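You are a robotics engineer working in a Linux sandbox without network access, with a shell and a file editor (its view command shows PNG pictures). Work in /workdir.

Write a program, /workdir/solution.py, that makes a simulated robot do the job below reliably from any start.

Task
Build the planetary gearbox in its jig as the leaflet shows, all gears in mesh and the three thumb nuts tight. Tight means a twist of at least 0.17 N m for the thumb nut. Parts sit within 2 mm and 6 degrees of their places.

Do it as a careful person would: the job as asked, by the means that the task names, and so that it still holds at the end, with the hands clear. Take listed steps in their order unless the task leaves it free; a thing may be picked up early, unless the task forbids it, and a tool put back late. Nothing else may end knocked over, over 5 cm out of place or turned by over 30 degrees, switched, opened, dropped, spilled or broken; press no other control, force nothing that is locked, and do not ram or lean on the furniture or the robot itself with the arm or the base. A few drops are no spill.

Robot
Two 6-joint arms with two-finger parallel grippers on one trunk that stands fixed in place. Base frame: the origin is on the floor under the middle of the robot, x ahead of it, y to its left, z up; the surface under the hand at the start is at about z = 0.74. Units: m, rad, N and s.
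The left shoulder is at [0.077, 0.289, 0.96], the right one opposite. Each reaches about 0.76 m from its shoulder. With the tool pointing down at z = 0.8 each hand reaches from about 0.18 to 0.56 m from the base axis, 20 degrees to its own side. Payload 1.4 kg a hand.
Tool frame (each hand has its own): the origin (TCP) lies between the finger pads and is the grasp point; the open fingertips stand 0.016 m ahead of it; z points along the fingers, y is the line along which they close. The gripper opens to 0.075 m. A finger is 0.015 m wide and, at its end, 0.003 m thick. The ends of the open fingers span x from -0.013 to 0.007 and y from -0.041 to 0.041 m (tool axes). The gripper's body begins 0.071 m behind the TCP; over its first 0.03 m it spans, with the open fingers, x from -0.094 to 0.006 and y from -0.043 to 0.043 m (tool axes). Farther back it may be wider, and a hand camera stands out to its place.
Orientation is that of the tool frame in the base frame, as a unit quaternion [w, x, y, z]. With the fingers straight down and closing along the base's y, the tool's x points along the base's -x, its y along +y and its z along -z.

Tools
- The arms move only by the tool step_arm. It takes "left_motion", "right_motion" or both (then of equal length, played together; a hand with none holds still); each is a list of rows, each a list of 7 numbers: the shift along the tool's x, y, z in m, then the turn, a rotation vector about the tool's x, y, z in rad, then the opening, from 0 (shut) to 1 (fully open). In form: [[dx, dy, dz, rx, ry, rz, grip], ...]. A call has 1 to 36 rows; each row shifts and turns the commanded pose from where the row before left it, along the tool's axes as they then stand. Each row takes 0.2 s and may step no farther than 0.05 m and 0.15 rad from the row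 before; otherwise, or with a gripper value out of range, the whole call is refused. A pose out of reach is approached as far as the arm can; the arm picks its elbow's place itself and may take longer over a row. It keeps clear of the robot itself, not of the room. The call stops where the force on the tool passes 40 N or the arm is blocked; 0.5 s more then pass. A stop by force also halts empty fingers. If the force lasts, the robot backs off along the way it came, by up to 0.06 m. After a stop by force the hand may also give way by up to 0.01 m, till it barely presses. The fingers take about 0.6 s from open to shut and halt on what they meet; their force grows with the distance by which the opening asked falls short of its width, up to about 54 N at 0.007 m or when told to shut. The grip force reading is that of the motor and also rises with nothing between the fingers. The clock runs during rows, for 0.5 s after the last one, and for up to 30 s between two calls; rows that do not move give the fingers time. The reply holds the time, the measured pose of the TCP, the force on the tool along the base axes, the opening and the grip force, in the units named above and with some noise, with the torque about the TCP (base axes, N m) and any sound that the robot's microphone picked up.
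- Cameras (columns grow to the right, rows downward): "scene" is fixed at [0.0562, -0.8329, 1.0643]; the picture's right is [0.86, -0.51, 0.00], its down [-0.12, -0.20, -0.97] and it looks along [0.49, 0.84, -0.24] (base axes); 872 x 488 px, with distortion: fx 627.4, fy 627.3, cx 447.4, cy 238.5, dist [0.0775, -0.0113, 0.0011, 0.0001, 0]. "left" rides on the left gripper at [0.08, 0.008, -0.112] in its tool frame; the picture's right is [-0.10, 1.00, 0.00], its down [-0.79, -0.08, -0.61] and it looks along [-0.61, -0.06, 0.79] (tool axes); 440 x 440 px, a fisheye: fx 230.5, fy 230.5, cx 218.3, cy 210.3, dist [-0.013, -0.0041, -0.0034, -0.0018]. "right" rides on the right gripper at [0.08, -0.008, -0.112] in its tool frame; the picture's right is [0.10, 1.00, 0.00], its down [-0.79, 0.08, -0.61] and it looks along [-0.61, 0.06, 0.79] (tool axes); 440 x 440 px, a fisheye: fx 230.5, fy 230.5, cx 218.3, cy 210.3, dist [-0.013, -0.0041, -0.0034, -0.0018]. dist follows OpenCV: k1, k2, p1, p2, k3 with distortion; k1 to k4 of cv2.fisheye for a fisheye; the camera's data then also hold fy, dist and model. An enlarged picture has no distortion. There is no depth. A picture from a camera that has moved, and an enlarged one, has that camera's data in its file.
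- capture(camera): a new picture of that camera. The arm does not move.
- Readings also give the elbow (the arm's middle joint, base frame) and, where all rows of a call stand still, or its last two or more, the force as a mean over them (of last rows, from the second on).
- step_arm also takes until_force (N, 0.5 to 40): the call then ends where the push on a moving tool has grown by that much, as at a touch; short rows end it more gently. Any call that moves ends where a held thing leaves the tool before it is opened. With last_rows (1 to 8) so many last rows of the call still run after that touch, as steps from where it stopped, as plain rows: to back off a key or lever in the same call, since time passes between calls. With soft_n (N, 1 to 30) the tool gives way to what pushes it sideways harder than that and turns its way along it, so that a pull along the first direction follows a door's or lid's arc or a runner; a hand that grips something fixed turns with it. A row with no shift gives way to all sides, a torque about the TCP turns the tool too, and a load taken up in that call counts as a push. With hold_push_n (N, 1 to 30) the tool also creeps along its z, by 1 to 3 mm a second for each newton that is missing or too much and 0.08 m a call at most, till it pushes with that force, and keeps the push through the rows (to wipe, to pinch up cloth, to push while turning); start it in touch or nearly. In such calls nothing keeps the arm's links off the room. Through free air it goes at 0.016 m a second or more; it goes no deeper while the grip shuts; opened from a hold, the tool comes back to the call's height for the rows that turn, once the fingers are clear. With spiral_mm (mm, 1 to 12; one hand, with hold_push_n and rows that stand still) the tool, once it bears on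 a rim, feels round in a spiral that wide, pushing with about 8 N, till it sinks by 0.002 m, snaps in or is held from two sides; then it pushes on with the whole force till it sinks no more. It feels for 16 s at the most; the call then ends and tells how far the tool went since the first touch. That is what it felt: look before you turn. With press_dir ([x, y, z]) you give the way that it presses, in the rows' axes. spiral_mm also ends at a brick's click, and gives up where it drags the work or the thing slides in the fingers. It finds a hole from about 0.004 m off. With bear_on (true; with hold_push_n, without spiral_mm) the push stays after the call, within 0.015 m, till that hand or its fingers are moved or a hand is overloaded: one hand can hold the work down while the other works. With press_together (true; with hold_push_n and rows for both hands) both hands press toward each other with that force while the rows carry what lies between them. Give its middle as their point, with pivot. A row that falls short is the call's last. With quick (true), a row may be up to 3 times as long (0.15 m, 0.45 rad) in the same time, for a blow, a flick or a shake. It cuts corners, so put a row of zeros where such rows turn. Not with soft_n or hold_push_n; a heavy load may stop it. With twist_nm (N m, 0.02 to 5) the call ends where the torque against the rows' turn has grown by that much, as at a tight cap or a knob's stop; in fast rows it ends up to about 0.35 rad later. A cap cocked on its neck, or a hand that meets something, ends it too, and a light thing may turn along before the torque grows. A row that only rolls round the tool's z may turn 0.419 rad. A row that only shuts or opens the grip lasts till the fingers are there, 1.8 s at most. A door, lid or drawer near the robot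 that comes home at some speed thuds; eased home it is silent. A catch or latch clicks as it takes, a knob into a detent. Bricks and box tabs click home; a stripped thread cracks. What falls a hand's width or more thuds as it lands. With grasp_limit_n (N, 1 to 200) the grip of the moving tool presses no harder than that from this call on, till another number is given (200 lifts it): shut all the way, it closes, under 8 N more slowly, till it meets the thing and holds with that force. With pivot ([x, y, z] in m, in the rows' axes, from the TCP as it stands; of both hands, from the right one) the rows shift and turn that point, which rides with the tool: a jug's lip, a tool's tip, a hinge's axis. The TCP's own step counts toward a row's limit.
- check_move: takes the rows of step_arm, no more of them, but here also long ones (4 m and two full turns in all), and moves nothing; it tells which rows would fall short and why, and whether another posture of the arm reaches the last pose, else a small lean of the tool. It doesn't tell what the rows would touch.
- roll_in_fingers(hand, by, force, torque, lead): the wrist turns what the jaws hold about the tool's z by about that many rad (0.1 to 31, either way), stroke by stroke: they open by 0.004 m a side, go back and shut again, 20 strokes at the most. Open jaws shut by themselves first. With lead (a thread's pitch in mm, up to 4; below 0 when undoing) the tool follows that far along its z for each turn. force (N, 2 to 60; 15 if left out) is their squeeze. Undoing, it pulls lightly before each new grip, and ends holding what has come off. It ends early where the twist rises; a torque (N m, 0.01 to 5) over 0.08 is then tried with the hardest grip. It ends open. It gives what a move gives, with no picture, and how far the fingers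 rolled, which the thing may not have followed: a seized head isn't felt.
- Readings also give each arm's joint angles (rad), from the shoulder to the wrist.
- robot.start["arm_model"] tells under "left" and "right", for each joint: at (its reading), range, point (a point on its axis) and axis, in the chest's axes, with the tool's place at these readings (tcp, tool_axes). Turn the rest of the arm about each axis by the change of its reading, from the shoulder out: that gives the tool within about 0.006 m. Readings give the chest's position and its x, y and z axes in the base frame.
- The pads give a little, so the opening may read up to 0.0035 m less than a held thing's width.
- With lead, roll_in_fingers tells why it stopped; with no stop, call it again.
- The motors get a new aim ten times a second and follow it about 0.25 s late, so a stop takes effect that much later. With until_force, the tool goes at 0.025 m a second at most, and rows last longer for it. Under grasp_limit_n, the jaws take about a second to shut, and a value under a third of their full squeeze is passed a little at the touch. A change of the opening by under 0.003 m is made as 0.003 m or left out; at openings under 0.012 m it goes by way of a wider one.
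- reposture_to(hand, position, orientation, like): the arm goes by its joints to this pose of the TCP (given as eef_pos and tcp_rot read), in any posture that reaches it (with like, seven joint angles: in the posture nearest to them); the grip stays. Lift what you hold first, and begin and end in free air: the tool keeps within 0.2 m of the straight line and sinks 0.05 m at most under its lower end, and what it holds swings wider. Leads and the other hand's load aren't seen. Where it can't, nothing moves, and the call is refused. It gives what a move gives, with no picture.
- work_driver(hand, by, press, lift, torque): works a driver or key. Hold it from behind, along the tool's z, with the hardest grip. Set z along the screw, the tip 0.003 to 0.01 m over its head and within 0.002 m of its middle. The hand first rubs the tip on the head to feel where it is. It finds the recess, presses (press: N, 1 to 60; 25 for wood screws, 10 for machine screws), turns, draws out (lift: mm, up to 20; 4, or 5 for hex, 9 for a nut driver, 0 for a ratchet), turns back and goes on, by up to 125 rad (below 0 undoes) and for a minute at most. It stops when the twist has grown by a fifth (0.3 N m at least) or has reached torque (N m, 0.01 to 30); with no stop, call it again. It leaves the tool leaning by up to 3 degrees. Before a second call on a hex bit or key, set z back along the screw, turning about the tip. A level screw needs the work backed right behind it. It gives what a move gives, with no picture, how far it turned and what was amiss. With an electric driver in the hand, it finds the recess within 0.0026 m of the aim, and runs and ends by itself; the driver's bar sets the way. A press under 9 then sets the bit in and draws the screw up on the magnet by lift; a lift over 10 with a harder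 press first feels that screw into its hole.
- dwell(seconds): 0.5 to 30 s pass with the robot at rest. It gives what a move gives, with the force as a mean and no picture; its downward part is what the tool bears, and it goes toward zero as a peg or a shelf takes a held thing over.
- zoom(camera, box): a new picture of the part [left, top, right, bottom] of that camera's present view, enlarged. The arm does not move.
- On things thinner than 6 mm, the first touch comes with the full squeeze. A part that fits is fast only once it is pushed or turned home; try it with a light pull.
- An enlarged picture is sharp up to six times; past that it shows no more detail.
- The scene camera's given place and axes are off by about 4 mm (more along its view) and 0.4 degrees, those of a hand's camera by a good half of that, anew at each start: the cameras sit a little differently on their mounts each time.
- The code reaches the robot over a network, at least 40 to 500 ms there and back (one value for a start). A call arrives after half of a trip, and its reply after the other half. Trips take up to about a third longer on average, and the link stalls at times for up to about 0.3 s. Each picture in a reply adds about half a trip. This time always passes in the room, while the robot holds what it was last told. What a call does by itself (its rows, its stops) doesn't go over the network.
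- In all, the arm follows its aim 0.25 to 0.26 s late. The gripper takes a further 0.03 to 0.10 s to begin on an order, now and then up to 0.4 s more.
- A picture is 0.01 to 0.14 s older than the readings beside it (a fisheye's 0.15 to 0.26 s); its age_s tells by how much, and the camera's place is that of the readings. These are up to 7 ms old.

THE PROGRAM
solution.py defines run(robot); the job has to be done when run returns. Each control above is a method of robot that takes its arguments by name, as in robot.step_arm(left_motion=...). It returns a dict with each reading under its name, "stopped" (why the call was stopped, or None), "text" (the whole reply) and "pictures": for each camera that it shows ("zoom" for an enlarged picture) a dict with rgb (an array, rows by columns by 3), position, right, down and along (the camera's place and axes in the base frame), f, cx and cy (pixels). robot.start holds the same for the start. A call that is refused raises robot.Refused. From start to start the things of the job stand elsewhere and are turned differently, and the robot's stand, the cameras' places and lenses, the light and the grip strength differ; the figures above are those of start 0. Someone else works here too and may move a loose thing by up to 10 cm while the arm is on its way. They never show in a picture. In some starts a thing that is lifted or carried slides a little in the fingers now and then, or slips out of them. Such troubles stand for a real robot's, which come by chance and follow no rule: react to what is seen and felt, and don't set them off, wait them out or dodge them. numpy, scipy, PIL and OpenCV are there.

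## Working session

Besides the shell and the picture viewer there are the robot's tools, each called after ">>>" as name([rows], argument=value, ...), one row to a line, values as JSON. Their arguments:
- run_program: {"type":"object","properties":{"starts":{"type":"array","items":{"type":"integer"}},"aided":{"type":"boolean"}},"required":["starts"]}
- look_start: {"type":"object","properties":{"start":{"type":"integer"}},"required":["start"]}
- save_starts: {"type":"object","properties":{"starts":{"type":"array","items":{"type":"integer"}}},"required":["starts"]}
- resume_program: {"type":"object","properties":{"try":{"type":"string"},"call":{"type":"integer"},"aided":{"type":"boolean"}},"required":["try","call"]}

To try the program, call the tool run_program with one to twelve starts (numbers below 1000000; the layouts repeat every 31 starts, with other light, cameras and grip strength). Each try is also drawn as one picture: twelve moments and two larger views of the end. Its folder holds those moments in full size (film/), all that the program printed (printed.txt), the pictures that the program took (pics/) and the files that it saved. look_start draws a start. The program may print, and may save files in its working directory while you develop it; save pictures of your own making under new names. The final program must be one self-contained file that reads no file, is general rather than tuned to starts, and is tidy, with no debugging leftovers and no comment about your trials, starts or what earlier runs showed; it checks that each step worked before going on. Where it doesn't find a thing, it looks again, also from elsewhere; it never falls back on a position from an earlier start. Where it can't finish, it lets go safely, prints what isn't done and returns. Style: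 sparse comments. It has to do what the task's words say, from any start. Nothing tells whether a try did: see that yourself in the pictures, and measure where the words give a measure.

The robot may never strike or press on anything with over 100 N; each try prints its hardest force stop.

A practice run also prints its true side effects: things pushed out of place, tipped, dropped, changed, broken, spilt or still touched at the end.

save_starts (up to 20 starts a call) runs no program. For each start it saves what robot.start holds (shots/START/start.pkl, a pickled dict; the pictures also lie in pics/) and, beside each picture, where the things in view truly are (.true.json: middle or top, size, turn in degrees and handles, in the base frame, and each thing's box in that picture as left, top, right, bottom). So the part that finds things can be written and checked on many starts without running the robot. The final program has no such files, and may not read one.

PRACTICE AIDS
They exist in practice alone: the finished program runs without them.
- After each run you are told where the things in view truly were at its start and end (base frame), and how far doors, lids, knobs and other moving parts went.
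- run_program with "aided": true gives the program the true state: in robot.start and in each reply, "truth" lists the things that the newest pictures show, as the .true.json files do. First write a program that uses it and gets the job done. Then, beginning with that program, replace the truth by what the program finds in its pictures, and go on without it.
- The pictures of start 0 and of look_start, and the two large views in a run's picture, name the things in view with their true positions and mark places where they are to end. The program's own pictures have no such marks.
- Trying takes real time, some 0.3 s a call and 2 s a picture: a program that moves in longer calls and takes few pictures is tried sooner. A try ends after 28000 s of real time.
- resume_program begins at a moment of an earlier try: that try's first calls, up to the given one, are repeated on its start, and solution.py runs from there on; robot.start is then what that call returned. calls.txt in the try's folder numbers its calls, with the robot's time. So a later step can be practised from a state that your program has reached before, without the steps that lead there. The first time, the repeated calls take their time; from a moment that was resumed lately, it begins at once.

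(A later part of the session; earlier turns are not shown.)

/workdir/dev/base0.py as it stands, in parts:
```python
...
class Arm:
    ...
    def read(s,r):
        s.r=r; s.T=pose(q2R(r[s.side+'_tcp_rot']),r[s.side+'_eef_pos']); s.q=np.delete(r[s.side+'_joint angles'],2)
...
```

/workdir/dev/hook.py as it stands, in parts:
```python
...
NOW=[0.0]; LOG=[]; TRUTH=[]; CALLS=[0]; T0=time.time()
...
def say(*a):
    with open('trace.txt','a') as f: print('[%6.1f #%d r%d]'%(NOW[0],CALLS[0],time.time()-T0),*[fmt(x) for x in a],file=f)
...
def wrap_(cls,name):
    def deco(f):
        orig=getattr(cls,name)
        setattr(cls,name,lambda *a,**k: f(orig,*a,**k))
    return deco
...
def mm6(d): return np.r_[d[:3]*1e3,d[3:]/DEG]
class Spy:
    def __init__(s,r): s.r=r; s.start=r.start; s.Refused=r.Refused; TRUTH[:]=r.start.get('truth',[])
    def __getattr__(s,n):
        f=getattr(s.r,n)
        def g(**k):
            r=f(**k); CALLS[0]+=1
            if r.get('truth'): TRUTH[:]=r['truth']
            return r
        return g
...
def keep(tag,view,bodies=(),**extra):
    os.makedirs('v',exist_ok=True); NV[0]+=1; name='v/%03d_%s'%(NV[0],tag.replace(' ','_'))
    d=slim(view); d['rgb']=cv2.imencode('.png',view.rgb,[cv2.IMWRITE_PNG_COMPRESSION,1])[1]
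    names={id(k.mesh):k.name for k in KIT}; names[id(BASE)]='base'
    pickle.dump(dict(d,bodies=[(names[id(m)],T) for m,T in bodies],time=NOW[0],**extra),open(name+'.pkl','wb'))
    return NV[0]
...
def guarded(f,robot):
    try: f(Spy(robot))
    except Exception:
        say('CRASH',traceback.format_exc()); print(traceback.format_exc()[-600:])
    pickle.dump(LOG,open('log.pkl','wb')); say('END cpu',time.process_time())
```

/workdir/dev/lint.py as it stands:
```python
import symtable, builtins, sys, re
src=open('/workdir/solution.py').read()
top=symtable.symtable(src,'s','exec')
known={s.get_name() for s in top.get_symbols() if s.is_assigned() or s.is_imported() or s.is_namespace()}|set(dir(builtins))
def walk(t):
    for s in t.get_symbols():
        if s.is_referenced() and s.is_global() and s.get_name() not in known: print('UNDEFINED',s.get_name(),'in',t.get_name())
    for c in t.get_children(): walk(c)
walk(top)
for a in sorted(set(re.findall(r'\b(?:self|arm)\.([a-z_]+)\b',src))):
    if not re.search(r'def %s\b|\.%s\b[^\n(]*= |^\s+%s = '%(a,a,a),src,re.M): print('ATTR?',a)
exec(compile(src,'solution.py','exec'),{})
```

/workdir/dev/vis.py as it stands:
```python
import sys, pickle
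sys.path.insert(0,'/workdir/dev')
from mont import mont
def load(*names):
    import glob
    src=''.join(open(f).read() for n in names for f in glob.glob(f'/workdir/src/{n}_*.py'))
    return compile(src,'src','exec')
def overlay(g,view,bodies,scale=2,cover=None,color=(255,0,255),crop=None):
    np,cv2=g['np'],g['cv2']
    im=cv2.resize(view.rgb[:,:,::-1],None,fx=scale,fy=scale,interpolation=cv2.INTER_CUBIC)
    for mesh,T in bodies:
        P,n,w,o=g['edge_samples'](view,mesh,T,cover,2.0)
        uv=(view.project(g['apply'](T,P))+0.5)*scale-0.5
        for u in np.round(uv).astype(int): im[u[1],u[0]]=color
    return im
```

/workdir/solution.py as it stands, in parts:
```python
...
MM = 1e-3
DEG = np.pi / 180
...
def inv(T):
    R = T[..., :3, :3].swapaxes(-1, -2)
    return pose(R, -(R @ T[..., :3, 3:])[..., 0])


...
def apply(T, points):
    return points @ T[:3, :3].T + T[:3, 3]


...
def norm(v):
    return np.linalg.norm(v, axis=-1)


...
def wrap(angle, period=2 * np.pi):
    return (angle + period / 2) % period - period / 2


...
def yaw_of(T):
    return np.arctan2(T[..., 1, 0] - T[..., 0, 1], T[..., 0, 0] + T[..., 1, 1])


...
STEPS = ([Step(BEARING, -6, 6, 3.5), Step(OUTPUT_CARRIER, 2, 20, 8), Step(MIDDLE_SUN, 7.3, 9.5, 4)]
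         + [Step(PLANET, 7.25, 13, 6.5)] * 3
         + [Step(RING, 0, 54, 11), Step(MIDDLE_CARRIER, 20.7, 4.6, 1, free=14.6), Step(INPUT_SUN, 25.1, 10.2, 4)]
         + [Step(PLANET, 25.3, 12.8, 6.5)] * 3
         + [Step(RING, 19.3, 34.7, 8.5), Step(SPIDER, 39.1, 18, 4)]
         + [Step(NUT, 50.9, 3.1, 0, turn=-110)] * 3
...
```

>>> run_program(starts=[0,2,3,5,8,9,10,11,21,23,24,25], aided=true)

```text
start 0: the program ran to its end; ended at 775 s after 623 calls; force stops 0; side effects: gb base was pushed out of place; picture: runs/019_start0/film.png
truly, at the start (base frame, m): output bearing middle [0.363, -0.307, 0.758], turned -96.0 degrees; output carrier middle [0.615, -0.1, 0.772], turned 86.0 degrees; middle carrier middle [0.48, -0.227, 0.77], turned -110.0 degrees; middle sun gear middle [0.373, 0.047, 0.768], turned 140.0 degrees; input sun gear middle [0.388, -0.019, 0.77], turned 109.0 degrees; planet gear middle [0.445, 0.346, 0.746], turned -27.0 degrees; planet gear middle [0.505, 0.306, 0.76], turned 88.0 degrees; planet gear middle [0.397, 0.248, 0.76], turned 176.0 degrees; planet gear middle [0.384, 0.31, 0.76], turned 31.0 degrees; planet gear middle [0.454, 0.265, 0.76], turned 156.0 degrees; planet gear middle [0.435, 0.132, 0.76], turned 73.0 degrees; ring gear middle [0.61, 0.285, 0.764], turned 135.0 degrees; ring gear middle [0.556, 0.119, 0.764], turned -94.0 degrees; gearbox spider middle [0.563, -0.308, 0.767], turned -82.0 degrees; hand crank middle [0.409, -0.158, 0.768], turned 48.0 degrees; thumb nut middle [0.369, -0.39, 0.75], turned 114.0 degrees
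truly, at the end (base frame, m): output bearing middle [0.598, -0.052, 0.78], turned -140.0 degrees; output carrier middle [0.486, -0.023, 0.772], turned 60.0 degrees; middle carrier middle [0.482, -0.225, 0.77], turned -110.0 degrees; middle sun gear middle [0.374, 0.049, 0.768], turned 140.0 degrees; input sun gear middle [0.389, -0.017, 0.77], turned 109.0 degrees; planet gear middle [0.445, 0.346, 0.746], turned -27.0 degrees; planet gear middle [0.505, 0.308, 0.76], turned 88.0 degrees; planet gear middle [0.398, 0.25, 0.76], turned 177.0 degrees; planet gear middle [0.385, 0.312, 0.76], turned 31.0 degrees; planet gear middle [0.455, 0.267, 0.76], turned 156.0 degrees; planet gear middle [0.436, 0.134, 0.76], turned 73.0 degrees; ring gear middle [0.611, 0.287, 0.764], turned 136.0 degrees; ring gear middle [0.556, 0.122, 0.764], turned -94.0 degrees; gearbox spider middle [0.564, -0.306, 0.767], turned -82.0 degrees; hand crank middle [0.41, -0.156, 0.768], turned 48.0 degrees; thumb nut middle [0.369, -0.39, 0.75], turned 114.0 degrees
Stopped: the output carrier does not go in. Not done: output carrier, middle sun, planet, planet, planet, ring, middle carrier, input sun, planet, planet, planet, ring, spider, thumb nut, thumb nut, thumb nut, crank.

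start 2: the program ran to its end; ended at 1688 s after 1124 calls; force stops 0; side effects: none; picture: runs/019_start2/film.png
truly, at the start (base frame, m): output bearing middle [0.407, -0.267, 0.758], turned 76.0 degrees; output carrier middle [0.518, -0.129, 0.774], turned -78.0 degrees; middle carrier middle [0.43, -0.177, 0.77], turned -110.0 degrees; middle sun gear middle [0.271, -0.074, 0.75], turned 121.0 degrees; input sun gear middle [0.408, -0.38, 0.751], turned 130.0 degrees; planet gear middle [0.294, 0.256, 0.753], turned 105.0 degrees; planet gear middle [0.356, 0.185, 0.76], turned -103.0 degrees; planet gear middle [0.307, 0.124, 0.76], turned -95.0 degrees; planet gear middle [0.353, 0.266, 0.76], turned -83.0 degrees; planet gear middle [0.4, 0.269, 0.76], turned -103.0 degrees; planet gear middle [0.345, 0.365, 0.76], turned 123.0 degrees; ring gear middle [0.505, 0.331, 0.764], turned -129.0 degrees; ring gear middle [0.506, 0.169, 0.764], turned -94.0 degrees; gearbox spider middle [0.513, -0.258, 0.767], turned -82.0 degrees; hand crank middle [0.304, 0.002, 0.768], turned -55.0 degrees; thumb nut middle [0.322, -0.211, 0.761], turned 3.0 degrees
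truly, at the end (base frame, m): output bearing middle [0.441, 0.02, 0.776], turned 115.0 degrees; output carrier middle [0.446, 0.023, 0.778], turned -49.0 degrees; middle carrier middle [0.445, 0.024, 0.806], turned -43.0 degrees; middle sun gear middle [0.441, 0.02, 0.799], turned 77.0 degrees; input sun gear middle [0.441, 0.02, 0.819], turned -80.0 degrees; planet gear middle [0.458, 0.037, 0.809], turned 41.0 degrees; planet gear middle [0.419, 0.027, 0.791], turned -40.0 degrees; planet gear middle [0.46, 0.035, 0.791], turned -127.0 degrees; planet gear middle [0.448, -0.004, 0.809], turned -81.0 degrees; planet gear middle [0.418, 0.025, 0.809], turned -52.0 degrees; planet gear middle [0.446, -0.004, 0.791], turned 20.0 degrees; ring gear middle [0.448, 0.02, 0.807], turned -91.0 degrees; ring gear middle [0.449, 0.02, 0.788], turned -91.0 degrees; gearbox spider middle [0.454, 0.019, 0.82], turned -90.0 degrees; hand crank middle [0.453, 0.015, 0.839], turned -20.0 degrees; thumb nut middle [0.415, -0.025, 0.83], turned -26.0 degrees
The gearbox is built and its thumb nuts are tight.

start 3: the program ran to its end; ended at 1618 s after 1183 calls; force stops 0; side effects: gb nut1 on the floor; gb base was pushed out of place; picture: runs/019_start3/film.png
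truly, at the start (base frame, m): output bearing middle [0.381, -0.203, 0.758], turned -110.0 degrees; output carrier middle [0.596, -0.199, 0.772], turned 76.0 degrees; middle carrier middle [0.48, -0.277, 0.77], turned -110.0 degrees; middle sun gear middle [0.339, -0.301, 0.759], turned -127.0 degrees; input sun gear middle [0.374, -0.023, 0.77], turned 175.0 degrees; planet gear middle [0.53, 0.292, 0.746], turned -82.0 degrees; planet gear middle [0.402, 0.237, 0.76], turned -93.0 degrees; planet gear middle [0.441, 0.037, 0.76], turned 98.0 degrees; planet gear middle [0.347, 0.243, 0.754], turned 59.0 degrees; planet gear middle [0.347, 0.027, 0.754], turned 156.0 degrees; planet gear middle [0.428, 0.106, 0.76], turned 124.0 degrees; ring gear middle [0.556, 0.206, 0.764], turned -84.0 degrees; ring gear middle [0.556, 0.069, 0.764], turned -94.0 degrees; gearbox spider middle [0.563, -0.358, 0.767], turned -82.0 degrees; hand crank middle [0.473, -0.386, 0.768], turned -85.0 degrees; thumb nut middle [0.358, -0.106, 0.761], turned -8.0 degrees
truly, at the end (base frame, m): output bearing middle [0.526, 0.074, 0.776], turned 4.0 degrees; output carrier middle [0.525, 0.079, 0.778], turned 10.0 degrees; middle carrier middle [0.53, 0.069, 0.806], turned -140.0 degrees; middle sun gear middle [0.526, 0.074, 0.799], turned 99.0 degrees; input sun gear middle [0.526, 0.074, 0.819], turned 159.0 degrees; planet gear middle [0.522, 0.097, 0.791], turned 116.0 degrees; planet gear middle [0.534, 0.096, 0.809], turned -123.0 degrees; planet gear middle [0.549, 0.066, 0.791], turned 26.0 degrees; planet gear middle [0.542, 0.056, 0.809], turned -123.0 degrees; planet gear middle [0.502, 0.07, 0.809], turned 85.0 degrees; planet gear middle [0.508, 0.058, 0.791], turned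 -34.0 degrees; ring gear middle [0.532, 0.068, 0.788], turned -139.0 degrees; ring gear middle [0.532, 0.068, 0.807], turned -139.0 degrees; gearbox spider middle [0.531, 0.086, 0.82], turned -20.0 degrees; hand crank middle [0.473, -0.386, 0.768], turned -86.0 degrees; thumb nut middle [0.569, 0.738, 0.013], turned 89.0 degrees
Stopped: the thumb nut is not where it was thought to be. Not done: thumb nut, thumb nut, crank.

start 5: the program ran to its end; ended at 1614 s after 1127 calls; force stops 0; side effects: none; picture: runs/019_start5/film.png
truly, at the start (base frame, m): output bearing middle [0.469, -0.159, 0.758], turned 144.0 degrees; output carrier middle [0.685, -0.109, 0.772], turned 34.0 degrees; middle carrier middle [0.58, -0.177, 0.77], turned -110.0 degrees; middle sun gear middle [0.418, -0.28, 0.75], turned -158.0 degrees; input sun gear middle [0.486, 0.08, 0.77], turned -121.0 degrees; planet gear middle [0.448, 0.235, 0.754], turned -28.0 degrees; planet gear middle [0.553, 0.166, 0.76], turned -86.0 degrees; planet gear middle [0.597, 0.366, 0.76], turned -101.0 degrees; planet gear middle [0.52, 0.275, 0.76], turned -23.0 degrees; planet gear middle [0.524, 0.393, 0.746], turned 166.0 degrees; planet gear middle [0.466, 0.377, 0.754], turned 90.0 degrees; ring gear middle [0.723, 0.301, 0.764], turned -174.0 degrees; ring gear middle [0.656, 0.169, 0.764], turned -94.0 degrees; gearbox spider middle [0.663, -0.258, 0.767], turned -82.0 degrees; hand crank middle [0.535, -0.295, 0.768], turned 116.0 degrees; thumb nut middle [0.462, 0.015, 0.761], turned -59.0 degrees
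truly, at the end (base frame, m): output bearing middle [0.587, 0.02, 0.776], turned 164.0 degrees; middle carrier middle [0.591, 0.015, 0.806], turned -138.0 degrees; middle sun gear middle [0.587, 0.02, 0.799], turned 102.0 degrees; input sun gear middle [0.587, 0.02, 0.819], turned -158.0 degrees; planet gear middle [0.594, 0.042, 0.809], turned 78.0 degrees; planet gear middle [0.603, 0.002, 0.809], turned -71.0 degrees; planet gear middle [0.563, 0.014, 0.809], turned -104.0 degrees; planet gear middle [0.564, 0.028, 0.791], turned -158.0 degrees; planet gear middle [0.591, -0.004, 0.791], turned -36.0 degrees; ring gear middle [0.583, 0.013, 0.807], turned 149.0 degrees; ring gear middle [0.595, 0.02, 0.788], turned -91.0 degrees; gearbox spider middle [0.58, 0.031, 0.82], turned 29.0 degrees; hand crank middle [0.532, -0.294, 0.768], turned 116.0 degrees; thumb nut middle [0.562, 0.065, 0.83], turned 24.0 degrees; thumb nut middle [0.561, -0.025, 0.83], turned -63.0 degrees; thumb nut middle [0.475, -0.002, 0.761], turned 135.0 degrees
Stopped: the thumb nut cannot be got hold of the right way. Not done: thumb nut, crank.

start 8: the program ran to its end; ended at 1673 s after 1186 calls; force stops 1, the hardest at 46 N; side effects: none; picture: runs/019_start8/film.png
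truly, at the start (base frame, m): output bearing middle [0.515, -0.092, 0.758], turned -90.0 degrees; output carrier middle [0.658, -0.135, 0.772], turned 1.0 degrees; middle carrier middle [0.53, -0.177, 0.77], turned -110.0 degrees; middle sun gear middle [0.421, -0.104, 0.768], turned 174.0 degrees; input sun gear middle [0.464, -0.157, 0.77], turned 11.0 degrees; planet gear middle [0.439, 0.104, 0.76], turned -96.0 degrees; planet gear middle [0.411, 0.274, 0.76], turned -39.0 degrees; planet gear middle [0.498, 0.367, 0.76], turned -92.0 degrees; planet gear middle [0.412, 0.39, 0.746], turned -18.0 degrees; planet gear middle [0.393, -0.001, 0.753], turned 91.0 degrees; planet gear middle [0.429, 0.206, 0.76], turned -178.0 degrees; ring gear middle [0.66, 0.362, 0.76], turned -61.0 degrees; ring gear middle [0.614, 0.194, 0.764], turned -148.0 degrees; gearbox spider middle [0.613, -0.258, 0.767], turned -82.0 degrees; hand crank middle [0.371, -0.27, 0.749], turned -99.0 degrees; thumb nut middle [0.395, -0.054, 0.75], turned -29.0 degrees
truly, at the end (base frame, m): output bearing middle [0.54, 0.021, 0.776], turned -80.0 degrees; output carrier middle [0.538, 0.027, 0.778], turned 13.0 degrees; middle carrier middle [0.542, 0.016, 0.806], turned -156.0 degrees; middle sun gear middle [0.54, 0.021, 0.799], turned -98.0 degrees; input sun gear middle [0.54, 0.021, 0.819], turned 39.0 degrees; planet gear middle [0.522, 0.005, 0.791], turned -70.0 degrees; planet gear middle [0.549, -0.001, 0.809], turned -154.0 degrees; planet gear middle [0.534, 0.044, 0.791], turned -132.0 degrees; planet gear middle [0.516, 0.023, 0.809], turned -124.0 degrees; planet gear middle [0.554, 0.04, 0.809], turned -35.0 degrees; planet gear middle [0.563, 0.014, 0.791], turned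 -101.0 degrees; ring gear middle [0.548, 0.021, 0.807], turned -90.0 degrees; ring gear middle [0.536, 0.014, 0.788], turned 150.0 degrees; gearbox spider middle [0.534, 0.032, 0.82], turned 30.0 degrees; hand crank middle [0.53, 0.013, 0.839], turned -141.0 degrees; thumb nut middle [0.514, 0.066, 0.83], turned 141.0 degrees
The gearbox is built and its thumb nuts are tight.

start 9: the program ran to its end; ended at 1437 s after 1212 calls; force stops 0; side effects: gb planet3 on the floor; picture: runs/019_start9/film.png
truly, at the start (base frame, m): output bearing middle [0.457, -0.013, 0.758], turned 126.0 degrees; output carrier middle [0.692, -0.188, 0.766], turned -6.0 degrees; middle carrier middle [0.58, -0.277, 0.77], turned -110.0 degrees; middle sun gear middle [0.439, -0.353, 0.759], turned -161.0 degrees; input sun gear middle [0.605, -0.194, 0.77], turned 108.0 degrees; planet gear middle [0.56, 0.28, 0.753], turned 163.0 degrees; planet gear middle [0.486, -0.07, 0.76], turned 162.0 degrees; planet gear middle [0.52, 0.177, 0.76], turned -64.0 degrees; planet gear middle [0.492, 0.238, 0.76], turned -83.0 degrees; planet gear middle [0.566, 0.022, 0.76], turned -68.0 degrees; planet gear middle [0.517, 0.07, 0.76], turned 121.0 degrees; ring gear middle [0.663, 0.28, 0.762], turned 153.0 degrees; ring gear middle [0.681, 0.062, 0.764], turned -169.0 degrees; gearbox spider middle [0.663, -0.358, 0.767], turned -82.0 degrees; hand crank middle [0.527, -0.45, 0.762], turned 90.0 degrees; thumb nut middle [0.445, -0.313, 0.75], turned 103.0 degrees
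truly, at the end (base frame, m): output bearing middle [0.59, -0.08, 0.776], turned 154.0 degrees; output carrier middle [0.59, -0.074, 0.778], turned -12.0 degrees; middle carrier middle [0.186, -0.083, 0.054], turned -67.0 degrees; middle sun gear middle [0.589, -0.08, 0.799], turned -47.0 degrees; input sun gear middle [0.619, -0.069, 0.805], turned 161.0 degrees; planet gear middle [0.217, -0.012, 0.052], turned 33.0 degrees; planet gear middle [0.567, -0.087, 0.791], turned 159.0 degrees; planet gear middle [3.736, -0.734, 0.014], turned 167.0 degrees; planet gear middle [0.596, -0.104, 0.802], turned -27.0 degrees; planet gear middle [0.594, -0.056, 0.791], turned 36.0 degrees; planet gear middle [0.607, -0.096, 0.791], turned 98.0 degrees; ring gear middle [0.586, -0.073, 0.788], turned 30.0 degrees; ring gear middle [0.681, 0.062, 0.764], turned -169.0 degrees; gearbox spider middle [0.663, -0.358, 0.767], turned -82.0 degrees; hand crank middle [0.527, -0.452, 0.762], turned 90.0 degrees; thumb nut middle [0.445, -0.313, 0.75], turned 104.0 degrees
Stopped: the planet is not where it was thought to be. Not done: planet, ring, spider, thumb nut, thumb nut, thumb nut, crank.

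start 10: the program ran to its end; ended at 1625 s after 1212 calls; force stops 0; side effects: none; picture: runs/019_start10/film.png
truly, at the start (base frame, m): output bearing middle [0.52, 0.044, 0.758], turned -167.0 degrees; output carrier middle [0.651, -0.227, 0.773], turned 68.0 degrees; middle carrier middle [0.53, -0.277, 0.77], turned -110.0 degrees; middle sun gear middle [0.418, -0.31, 0.768], turned 122.0 degrees; input sun gear middle [0.501, -0.208, 0.77], turned -87.0 degrees; planet gear middle [0.509, 0.23, 0.76], turned -55.0 degrees; planet gear middle [0.498, 0.158, 0.76], turned -79.0 degrees; planet gear middle [0.572, 0.293, 0.746], turned -166.0 degrees; planet gear middle [0.443, 0.221, 0.76], turned 18.0 degrees; planet gear middle [0.397, 0.139, 0.753], turned -100.0 degrees; planet gear middle [0.428, -0.038, 0.76], turned 10.0 degrees; ring gear middle [0.606, 0.206, 0.764], turned -84.0 degrees; ring gear middle [0.606, 0.069, 0.764], turned -94.0 degrees; gearbox spider middle [0.613, -0.358, 0.767], turned -82.0 degrees; hand crank middle [0.408, -0.184, 0.768], turned 26.0 degrees; thumb nut middle [0.426, -0.11, 0.761], turned 158.0 degrees
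truly, at the end (base frame, m): output bearing middle [0.543, -0.08, 0.776], turned 164.0 degrees; output carrier middle [0.537, -0.082, 0.778], turned 111.0 degrees; middle carrier middle [0.548, -0.078, 0.806], turned -65.0 degrees; middle sun gear middle [0.543, -0.08, 0.799], turned -127.0 degrees; input sun gear middle [0.543, -0.08, 0.819], turned -80.0 degrees; planet gear middle [0.524, -0.067, 0.809], turned -66.0 degrees; planet gear middle [0.561, -0.096, 0.791], turned -176.0 degrees; planet gear middle [0.541, -0.104, 0.809], turned -67.0 degrees; planet gear middle [0.565, -0.07, 0.809], turned -35.0 degrees; planet gear middle [0.547, -0.057, 0.791], turned 153.0 degrees; planet gear middle [0.52, -0.089, 0.791], turned -28.0 degrees; ring gear middle [0.551, -0.08, 0.807], turned -90.0 degrees; ring gear middle [0.551, -0.08, 0.788], turned -90.0 degrees; gearbox spider middle [0.537, -0.069, 0.82], turned 29.0 degrees; hand crank middle [0.553, -0.072, 0.839], turned 40.0 degrees; thumb nut middle [0.516, -0.125, 0.83], turned -175.0 degrees
The gearbox is built and its thumb nuts are tight.

start 11: the program ran to its end; ended at 260 s after 175 calls; force stops 0; side effects: none; picture: runs/019_start11/film.png
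truly, at the start (base frame, m): output bearing middle [0.428, 0.035, 0.758], turned 22.0 degrees; output carrier middle [0.626, -0.14, 0.772], turned 31.0 degrees; middle carrier middle [0.53, -0.227, 0.77], turned -110.0 degrees; middle sun gear middle [0.367, -0.127, 0.75], turned 22.0 degrees; input sun gear middle [0.544, -0.135, 0.77], turned -106.0 degrees; planet gear middle [0.51, 0.311, 0.76], turned -87.0 degrees; planet gear middle [0.55, 0.209, 0.76], turned -43.0 degrees; planet gear middle [0.421, 0.085, 0.76], turned -68.0 degrees; planet gear middle [0.398, 0.156, 0.754], turned -62.0 degrees; planet gear middle [0.43, -0.037, 0.76], turned -172.0 degrees; planet gear middle [0.408, 0.315, 0.76], turned -135.0 degrees; ring gear middle [0.667, 0.335, 0.758], turned -79.0 degrees; ring gear middle [0.606, 0.119, 0.764], turned -94.0 degrees; gearbox spider middle [0.613, -0.308, 0.767], turned -82.0 degrees; hand crank middle [0.512, -0.353, 0.768], turned -35.0 degrees; thumb nut middle [0.395, -0.24, 0.75], turned -56.0 degrees
truly, at the end (base frame, m): output bearing middle [0.54, -0.03, 0.776], turned -11.0 degrees; output carrier middle [0.669, -0.145, 0.77], turned 150.0 degrees; middle carrier middle [0.53, -0.227, 0.77], turned -110.0 degrees; middle sun gear middle [0.367, -0.127, 0.75], turned 22.0 degrees; input sun gear middle [0.544, -0.135, 0.77], turned -106.0 degrees; planet gear middle [0.51, 0.311, 0.76], turned -87.0 degrees; planet gear middle [0.55, 0.209, 0.76], turned -43.0 degrees; planet gear middle [0.421, 0.085, 0.76], turned -68.0 degrees; planet gear middle [0.398, 0.156, 0.754], turned -61.0 degrees; planet gear middle [0.43, -0.037, 0.76], turned -172.0 degrees; planet gear middle [0.408, 0.315, 0.76], turned -135.0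 degrees; ring gear middle [0.667, 0.335, 0.758], turned -79.0 degrees; ring gear middle [0.606, 0.119, 0.764], turned -94.0 degrees; gearbox spider middle [0.613, -0.308, 0.767], turned -82.0 degrees; hand crank middle [0.512, -0.353, 0.768], turned -35.0 degrees; thumb nut middle [0.395, -0.24, 0.75], turned -56.0 degrees
Stopped: the output carrier is not where it was thought to be. Not done: output carrier, middle sun, planet, planet, planet, ring, middle carrier, input sun, planet, planet, planet, ring, spider, thumb nut, thumb nut, thumb nut, crank.

start 21: the program ran to its end; ended at 444 s after 286 calls; force stops 0; side effects: none; picture: runs/019_start21/film.png
truly, at the start (base frame, m): output bearing middle [0.497, -0.495, 0.744], turned 63.0 degrees; output carrier middle [0.653, -0.212, 0.772], turned 108.0 degrees; middle carrier middle [0.53, -0.327, 0.77], turned -110.0 degrees; middle sun gear middle [0.488, 0.033, 0.768], turned 168.0 degrees; input sun gear middle [0.446, -0.219, 0.77], turned -143.0 degrees; planet gear middle [0.443, 0.239, 0.746], turned -131.0 degrees; planet gear middle [0.508, 0.105, 0.76], turned 96.0 degrees; planet gear middle [0.408, 0.04, 0.76], turned -86.0 degrees; planet gear middle [0.559, 0.121, 0.76], turned 27.0 degrees; planet gear middle [0.427, -0.158, 0.76], turned -109.0 degrees; planet gear middle [0.392, -0.054, 0.753], turned 91.0 degrees; ring gear middle [0.554, 0.224, 0.764], turned -17.0 degrees; ring gear middle [0.606, 0.019, 0.764], turned -94.0 degrees; gearbox spider middle [0.613, -0.408, 0.767], turned -82.0 degrees; hand crank middle [0.515, -0.438, 0.768], turned 55.0 degrees; thumb nut middle [0.436, -0.489, 0.752], turned 117.0 degrees
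truly, at the end (base frame, m): output bearing middle [0.54, -0.13, 0.776], turned 140.0 degrees; output carrier middle [0.637, -0.338, 0.773], turned 30.0 degrees; middle carrier middle [0.53, -0.327, 0.77], turned -110.0 degrees; middle sun gear middle [0.488, 0.033, 0.768], turned 168.0 degrees; input sun gear middle [0.446, -0.219, 0.77], turned -143.0 degrees; planet gear middle [0.443, 0.239, 0.746], turned -131.0 degrees; planet gear middle [0.508, 0.105, 0.76], turned 96.0 degrees; planet gear middle [0.408, 0.04, 0.76], turned -86.0 degrees; planet gear middle [0.559, 0.121, 0.76], turned 27.0 degrees; planet gear middle [0.427, -0.158, 0.76], turned -109.0 degrees; planet gear middle [0.392, -0.054, 0.753], turned 91.0 degrees; ring gear middle [0.554, 0.224, 0.764], turned -17.0 degrees; ring gear middle [0.606, 0.019, 0.764], turned -94.0 degrees; gearbox spider middle [0.613, -0.408, 0.767], turned -82.0 degrees; hand crank middle [0.515, -0.438, 0.768], turned 55.0 degrees; thumb nut middle [0.436, -0.489, 0.752], turned 117.0 degrees
Stopped: the output carrier is not where it was thought to be. Not done: output carrier, middle sun, planet, planet, planet, ring, middle carrier, input sun, planet, planet, planet, ring, spider, thumb nut, thumb nut, thumb nut, crank.

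start 23: the program ran to its end; ended at 1675 s after 1083 calls; force stops 0; side effects: none; picture: runs/019_start23/film.png
truly, at the start (base frame, m): output bearing middle [0.543, -0.295, 0.758], turned 46.0 degrees; output carrier middle [0.668, -0.179, 0.774], turned -78.0 degrees; middle carrier middle [0.58, -0.227, 0.77], turned -110.0 degrees; middle sun gear middle [0.488, -0.316, 0.768], turned 65.0 degrees; input sun gear middle [0.447, -0.403, 0.756], turned 177.0 degrees; planet gear middle [0.463, 0.24, 0.76], turned -2.0 degrees; planet gear middle [0.531, 0.07, 0.76], turned 139.0 degrees; planet gear middle [0.485, 0.146, 0.76], turned -95.0 degrees; planet gear middle [0.472, 0.059, 0.76], turned -165.0 degrees; planet gear middle [0.476, 0.35, 0.746], turned -96.0 degrees; planet gear middle [0.527, 0.318, 0.76], turned -9.0 degrees; ring gear middle [0.666, 0.27, 0.764], turned 39.0 degrees; ring gear middle [0.656, 0.119, 0.764], turned -94.0 degrees; gearbox spider middle [0.663, -0.308, 0.767], turned -82.0 degrees; hand crank middle [0.483, -0.099, 0.768], turned -115.0 degrees; thumb nut middle [0.521, -0.406, 0.747], turned 22.0 degrees
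truly, at the end (base frame, m): output bearing middle [0.59, -0.03, 0.776], turned 108.0 degrees; output carrier middle [0.594, -0.027, 0.778], turned -52.0 degrees; middle carrier middle [0.595, -0.031, 0.806], turned -90.0 degrees; middle sun gear middle [0.589, -0.03, 0.799], turned 91.0 degrees; input sun gear middle [0.589, -0.031, 0.819], turned -179.0 degrees; planet gear middle [0.613, -0.031, 0.809], turned 75.0 degrees; planet gear middle [0.608, -0.016, 0.791], turned 119.0 degrees; planet gear middle [0.577, -0.051, 0.809], turned -76.0 degrees; planet gear middle [0.567, -0.021, 0.791], turned 148.0 degrees; planet gear middle [0.577, -0.01, 0.809], turned -77.0 degrees; planet gear middle [0.593, -0.054, 0.791], turned -32.0 degrees; ring gear middle [0.586, -0.024, 0.788], turned 30.0 degrees; ring gear middle [0.597, -0.031, 0.807], turned -90.0 degrees; gearbox spider middle [0.583, -0.019, 0.82], turned 30.0 degrees; hand crank middle [0.482, -0.099, 0.768], turned -115.0 degrees; thumb nut middle [0.564, 0.015, 0.83], turned -101.0 degrees
Stopped: the thumb nut is not where it was thought to be. Not done: thumb nut, crank.

start 24: the program ran to its end; ended at 1927 s after 1272 calls; force stops 0; side effects: none; picture: runs/019_start24/film.png
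truly, at the start (base frame, m): output bearing middle [0.398, -0.104, 0.752], turned -80.0 degrees; output carrier middle [0.639, -0.163, 0.773], turned 104.0 degrees; middle carrier middle [0.53, -0.227, 0.77], turned -110.0 degrees; middle sun gear middle [0.439, -0.28, 0.768], turned 80.0 degrees; input sun gear middle [0.354, -0.214, 0.751], turned 73.0 degrees; planet gear middle [0.433, 0.308, 0.76], turned -175.0 degrees; planet gear middle [0.394, 0.203, 0.753], turned -90.0 degrees; planet gear middle [0.415, 0.02, 0.76], turned 143.0 degrees; planet gear middle [0.408, 0.256, 0.76], turned 74.0 degrees; planet gear middle [0.496, 0.339, 0.746], turned -20.0 degrees; planet gear middle [0.393, 0.135, 0.752], turned 53.0 degrees; ring gear middle [0.681, 0.267, 0.763], turned 36.0 degrees; ring gear middle [0.61, 0.128, 0.764], turned 0.0 degrees; gearbox spider middle [0.613, -0.308, 0.767], turned -82.0 degrees; hand crank middle [0.499, -0.329, 0.768], turned 31.0 degrees; thumb nut middle [0.542, -0.406, 0.747], turned 117.0 degrees
truly, at the end (base frame, m): output bearing middle [0.541, -0.03, 0.776], turned 16.0 degrees; output carrier middle [0.537, -0.034, 0.778], turned 128.0 degrees; middle carrier middle [0.546, -0.027, 0.806], turned -59.0 degrees; middle sun gear middle [0.541, -0.03, 0.799], turned -179.0 degrees; input sun gear middle [0.541, -0.03, 0.819], turned -147.0 degrees; planet gear middle [0.52, -0.018, 0.809], turned -137.0 degrees; planet gear middle [0.562, -0.018, 0.809], turned 74.0 degrees; planet gear middle [0.563, -0.039, 0.791], turned 150.0 degrees; planet gear middle [0.541, -0.054, 0.809], turned -47.0 degrees; planet gear middle [0.538, -0.006, 0.791], turned -121.0 degrees; planet gear middle [0.522, -0.045, 0.791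], turned -32.0 degrees; ring gear middle [0.538, -0.023, 0.807], turned 30.0 degrees; ring gear middle [0.549, -0.03, 0.788], turned -90.0 degrees; gearbox spider middle [0.535, -0.019, 0.82], turned 30.0 degrees; hand crank middle [0.5, -0.329, 0.768], turned 31.0 degrees; thumb nut middle [0.515, 0.015, 0.83], turned -100.0 degrees
Stopped: the thumb nut is not where it was thought to be. Not done: thumb nut, crank.

start 25: the program ran to its end; ended at 1528 s after 1068 calls; force stops 0; side effects: none; picture: runs/019_start25/film.png
truly, at the start (base frame, m): output bearing middle [0.317, -0.104, 0.758], turned 120.0 degrees; output carrier middle [0.547, -0.214, 0.773], turned 115.0 degrees; middle carrier middle [0.43, -0.277, 0.77], turned -110.0 degrees; middle sun gear middle [0.481, -0.448, 0.754], turned 97.0 degrees; input sun gear middle [0.306, -0.247, 0.77], turned 101.0 degrees; planet gear middle [0.318, 0.211, 0.76], turned 88.0 degrees; planet gear middle [0.402, 0.046, 0.76], turned -163.0 degrees; planet gear middle [0.405, 0.124, 0.76], turned -81.0 degrees; planet gear middle [0.327, 0.257, 0.76], turned -56.0 degrees; planet gear middle [0.317, 0.153, 0.76], turned -49.0 degrees; planet gear middle [0.327, -0.014, 0.76], turned -122.0 degrees; ring gear middle [0.536, 0.225, 0.764], turned -118.0 degrees; ring gear middle [0.506, 0.069, 0.764], turned -94.0 degrees; gearbox spider middle [0.513, -0.358, 0.767], turned -82.0 degrees; hand crank middle [0.313, -0.415, 0.768], turned 156.0 degrees; thumb nut middle [0.392, -0.21, 0.761], turned 147.0 degrees
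truly, at the end (base frame, m): output bearing middle [0.439, -0.081, 0.776], turned 98.0 degrees; output carrier middle [0.434, -0.077, 0.778], turned 49.0 degrees; middle carrier middle [0.444, -0.08, 0.806], turned -75.0 degrees; middle sun gear middle [0.438, -0.081, 0.799], turned 164.0 degrees; input sun gear middle [0.438, -0.081, 0.819], turned 61.0 degrees; planet gear middle [0.432, -0.104, 0.809], turned 75.0 degrees; planet gear middle [0.42, -0.065, 0.791], turned 97.0 degrees; planet gear middle [0.461, -0.075, 0.809], turned -106.0 degrees; planet gear middle [0.421, -0.064, 0.809], turned 14.0 degrees; planet gear middle [0.461, -0.073, 0.791], turned -113.0 degrees; planet gear middle [0.434, -0.105, 0.791], turned -82.0 degrees; ring gear middle [0.435, -0.088, 0.807], turned 150.0 degrees; ring gear middle [0.446, -0.081, 0.788], turned -90.0 degrees; gearbox spider middle [0.432, -0.07, 0.82], turned 30.0 degrees; hand crank middle [0.425, -0.081, 0.839], turned -179.0 degrees; thumb nut middle [0.413, -0.125, 0.83], turned -169.0 degrees
The gearbox is built and its thumb nuts are tight.
```

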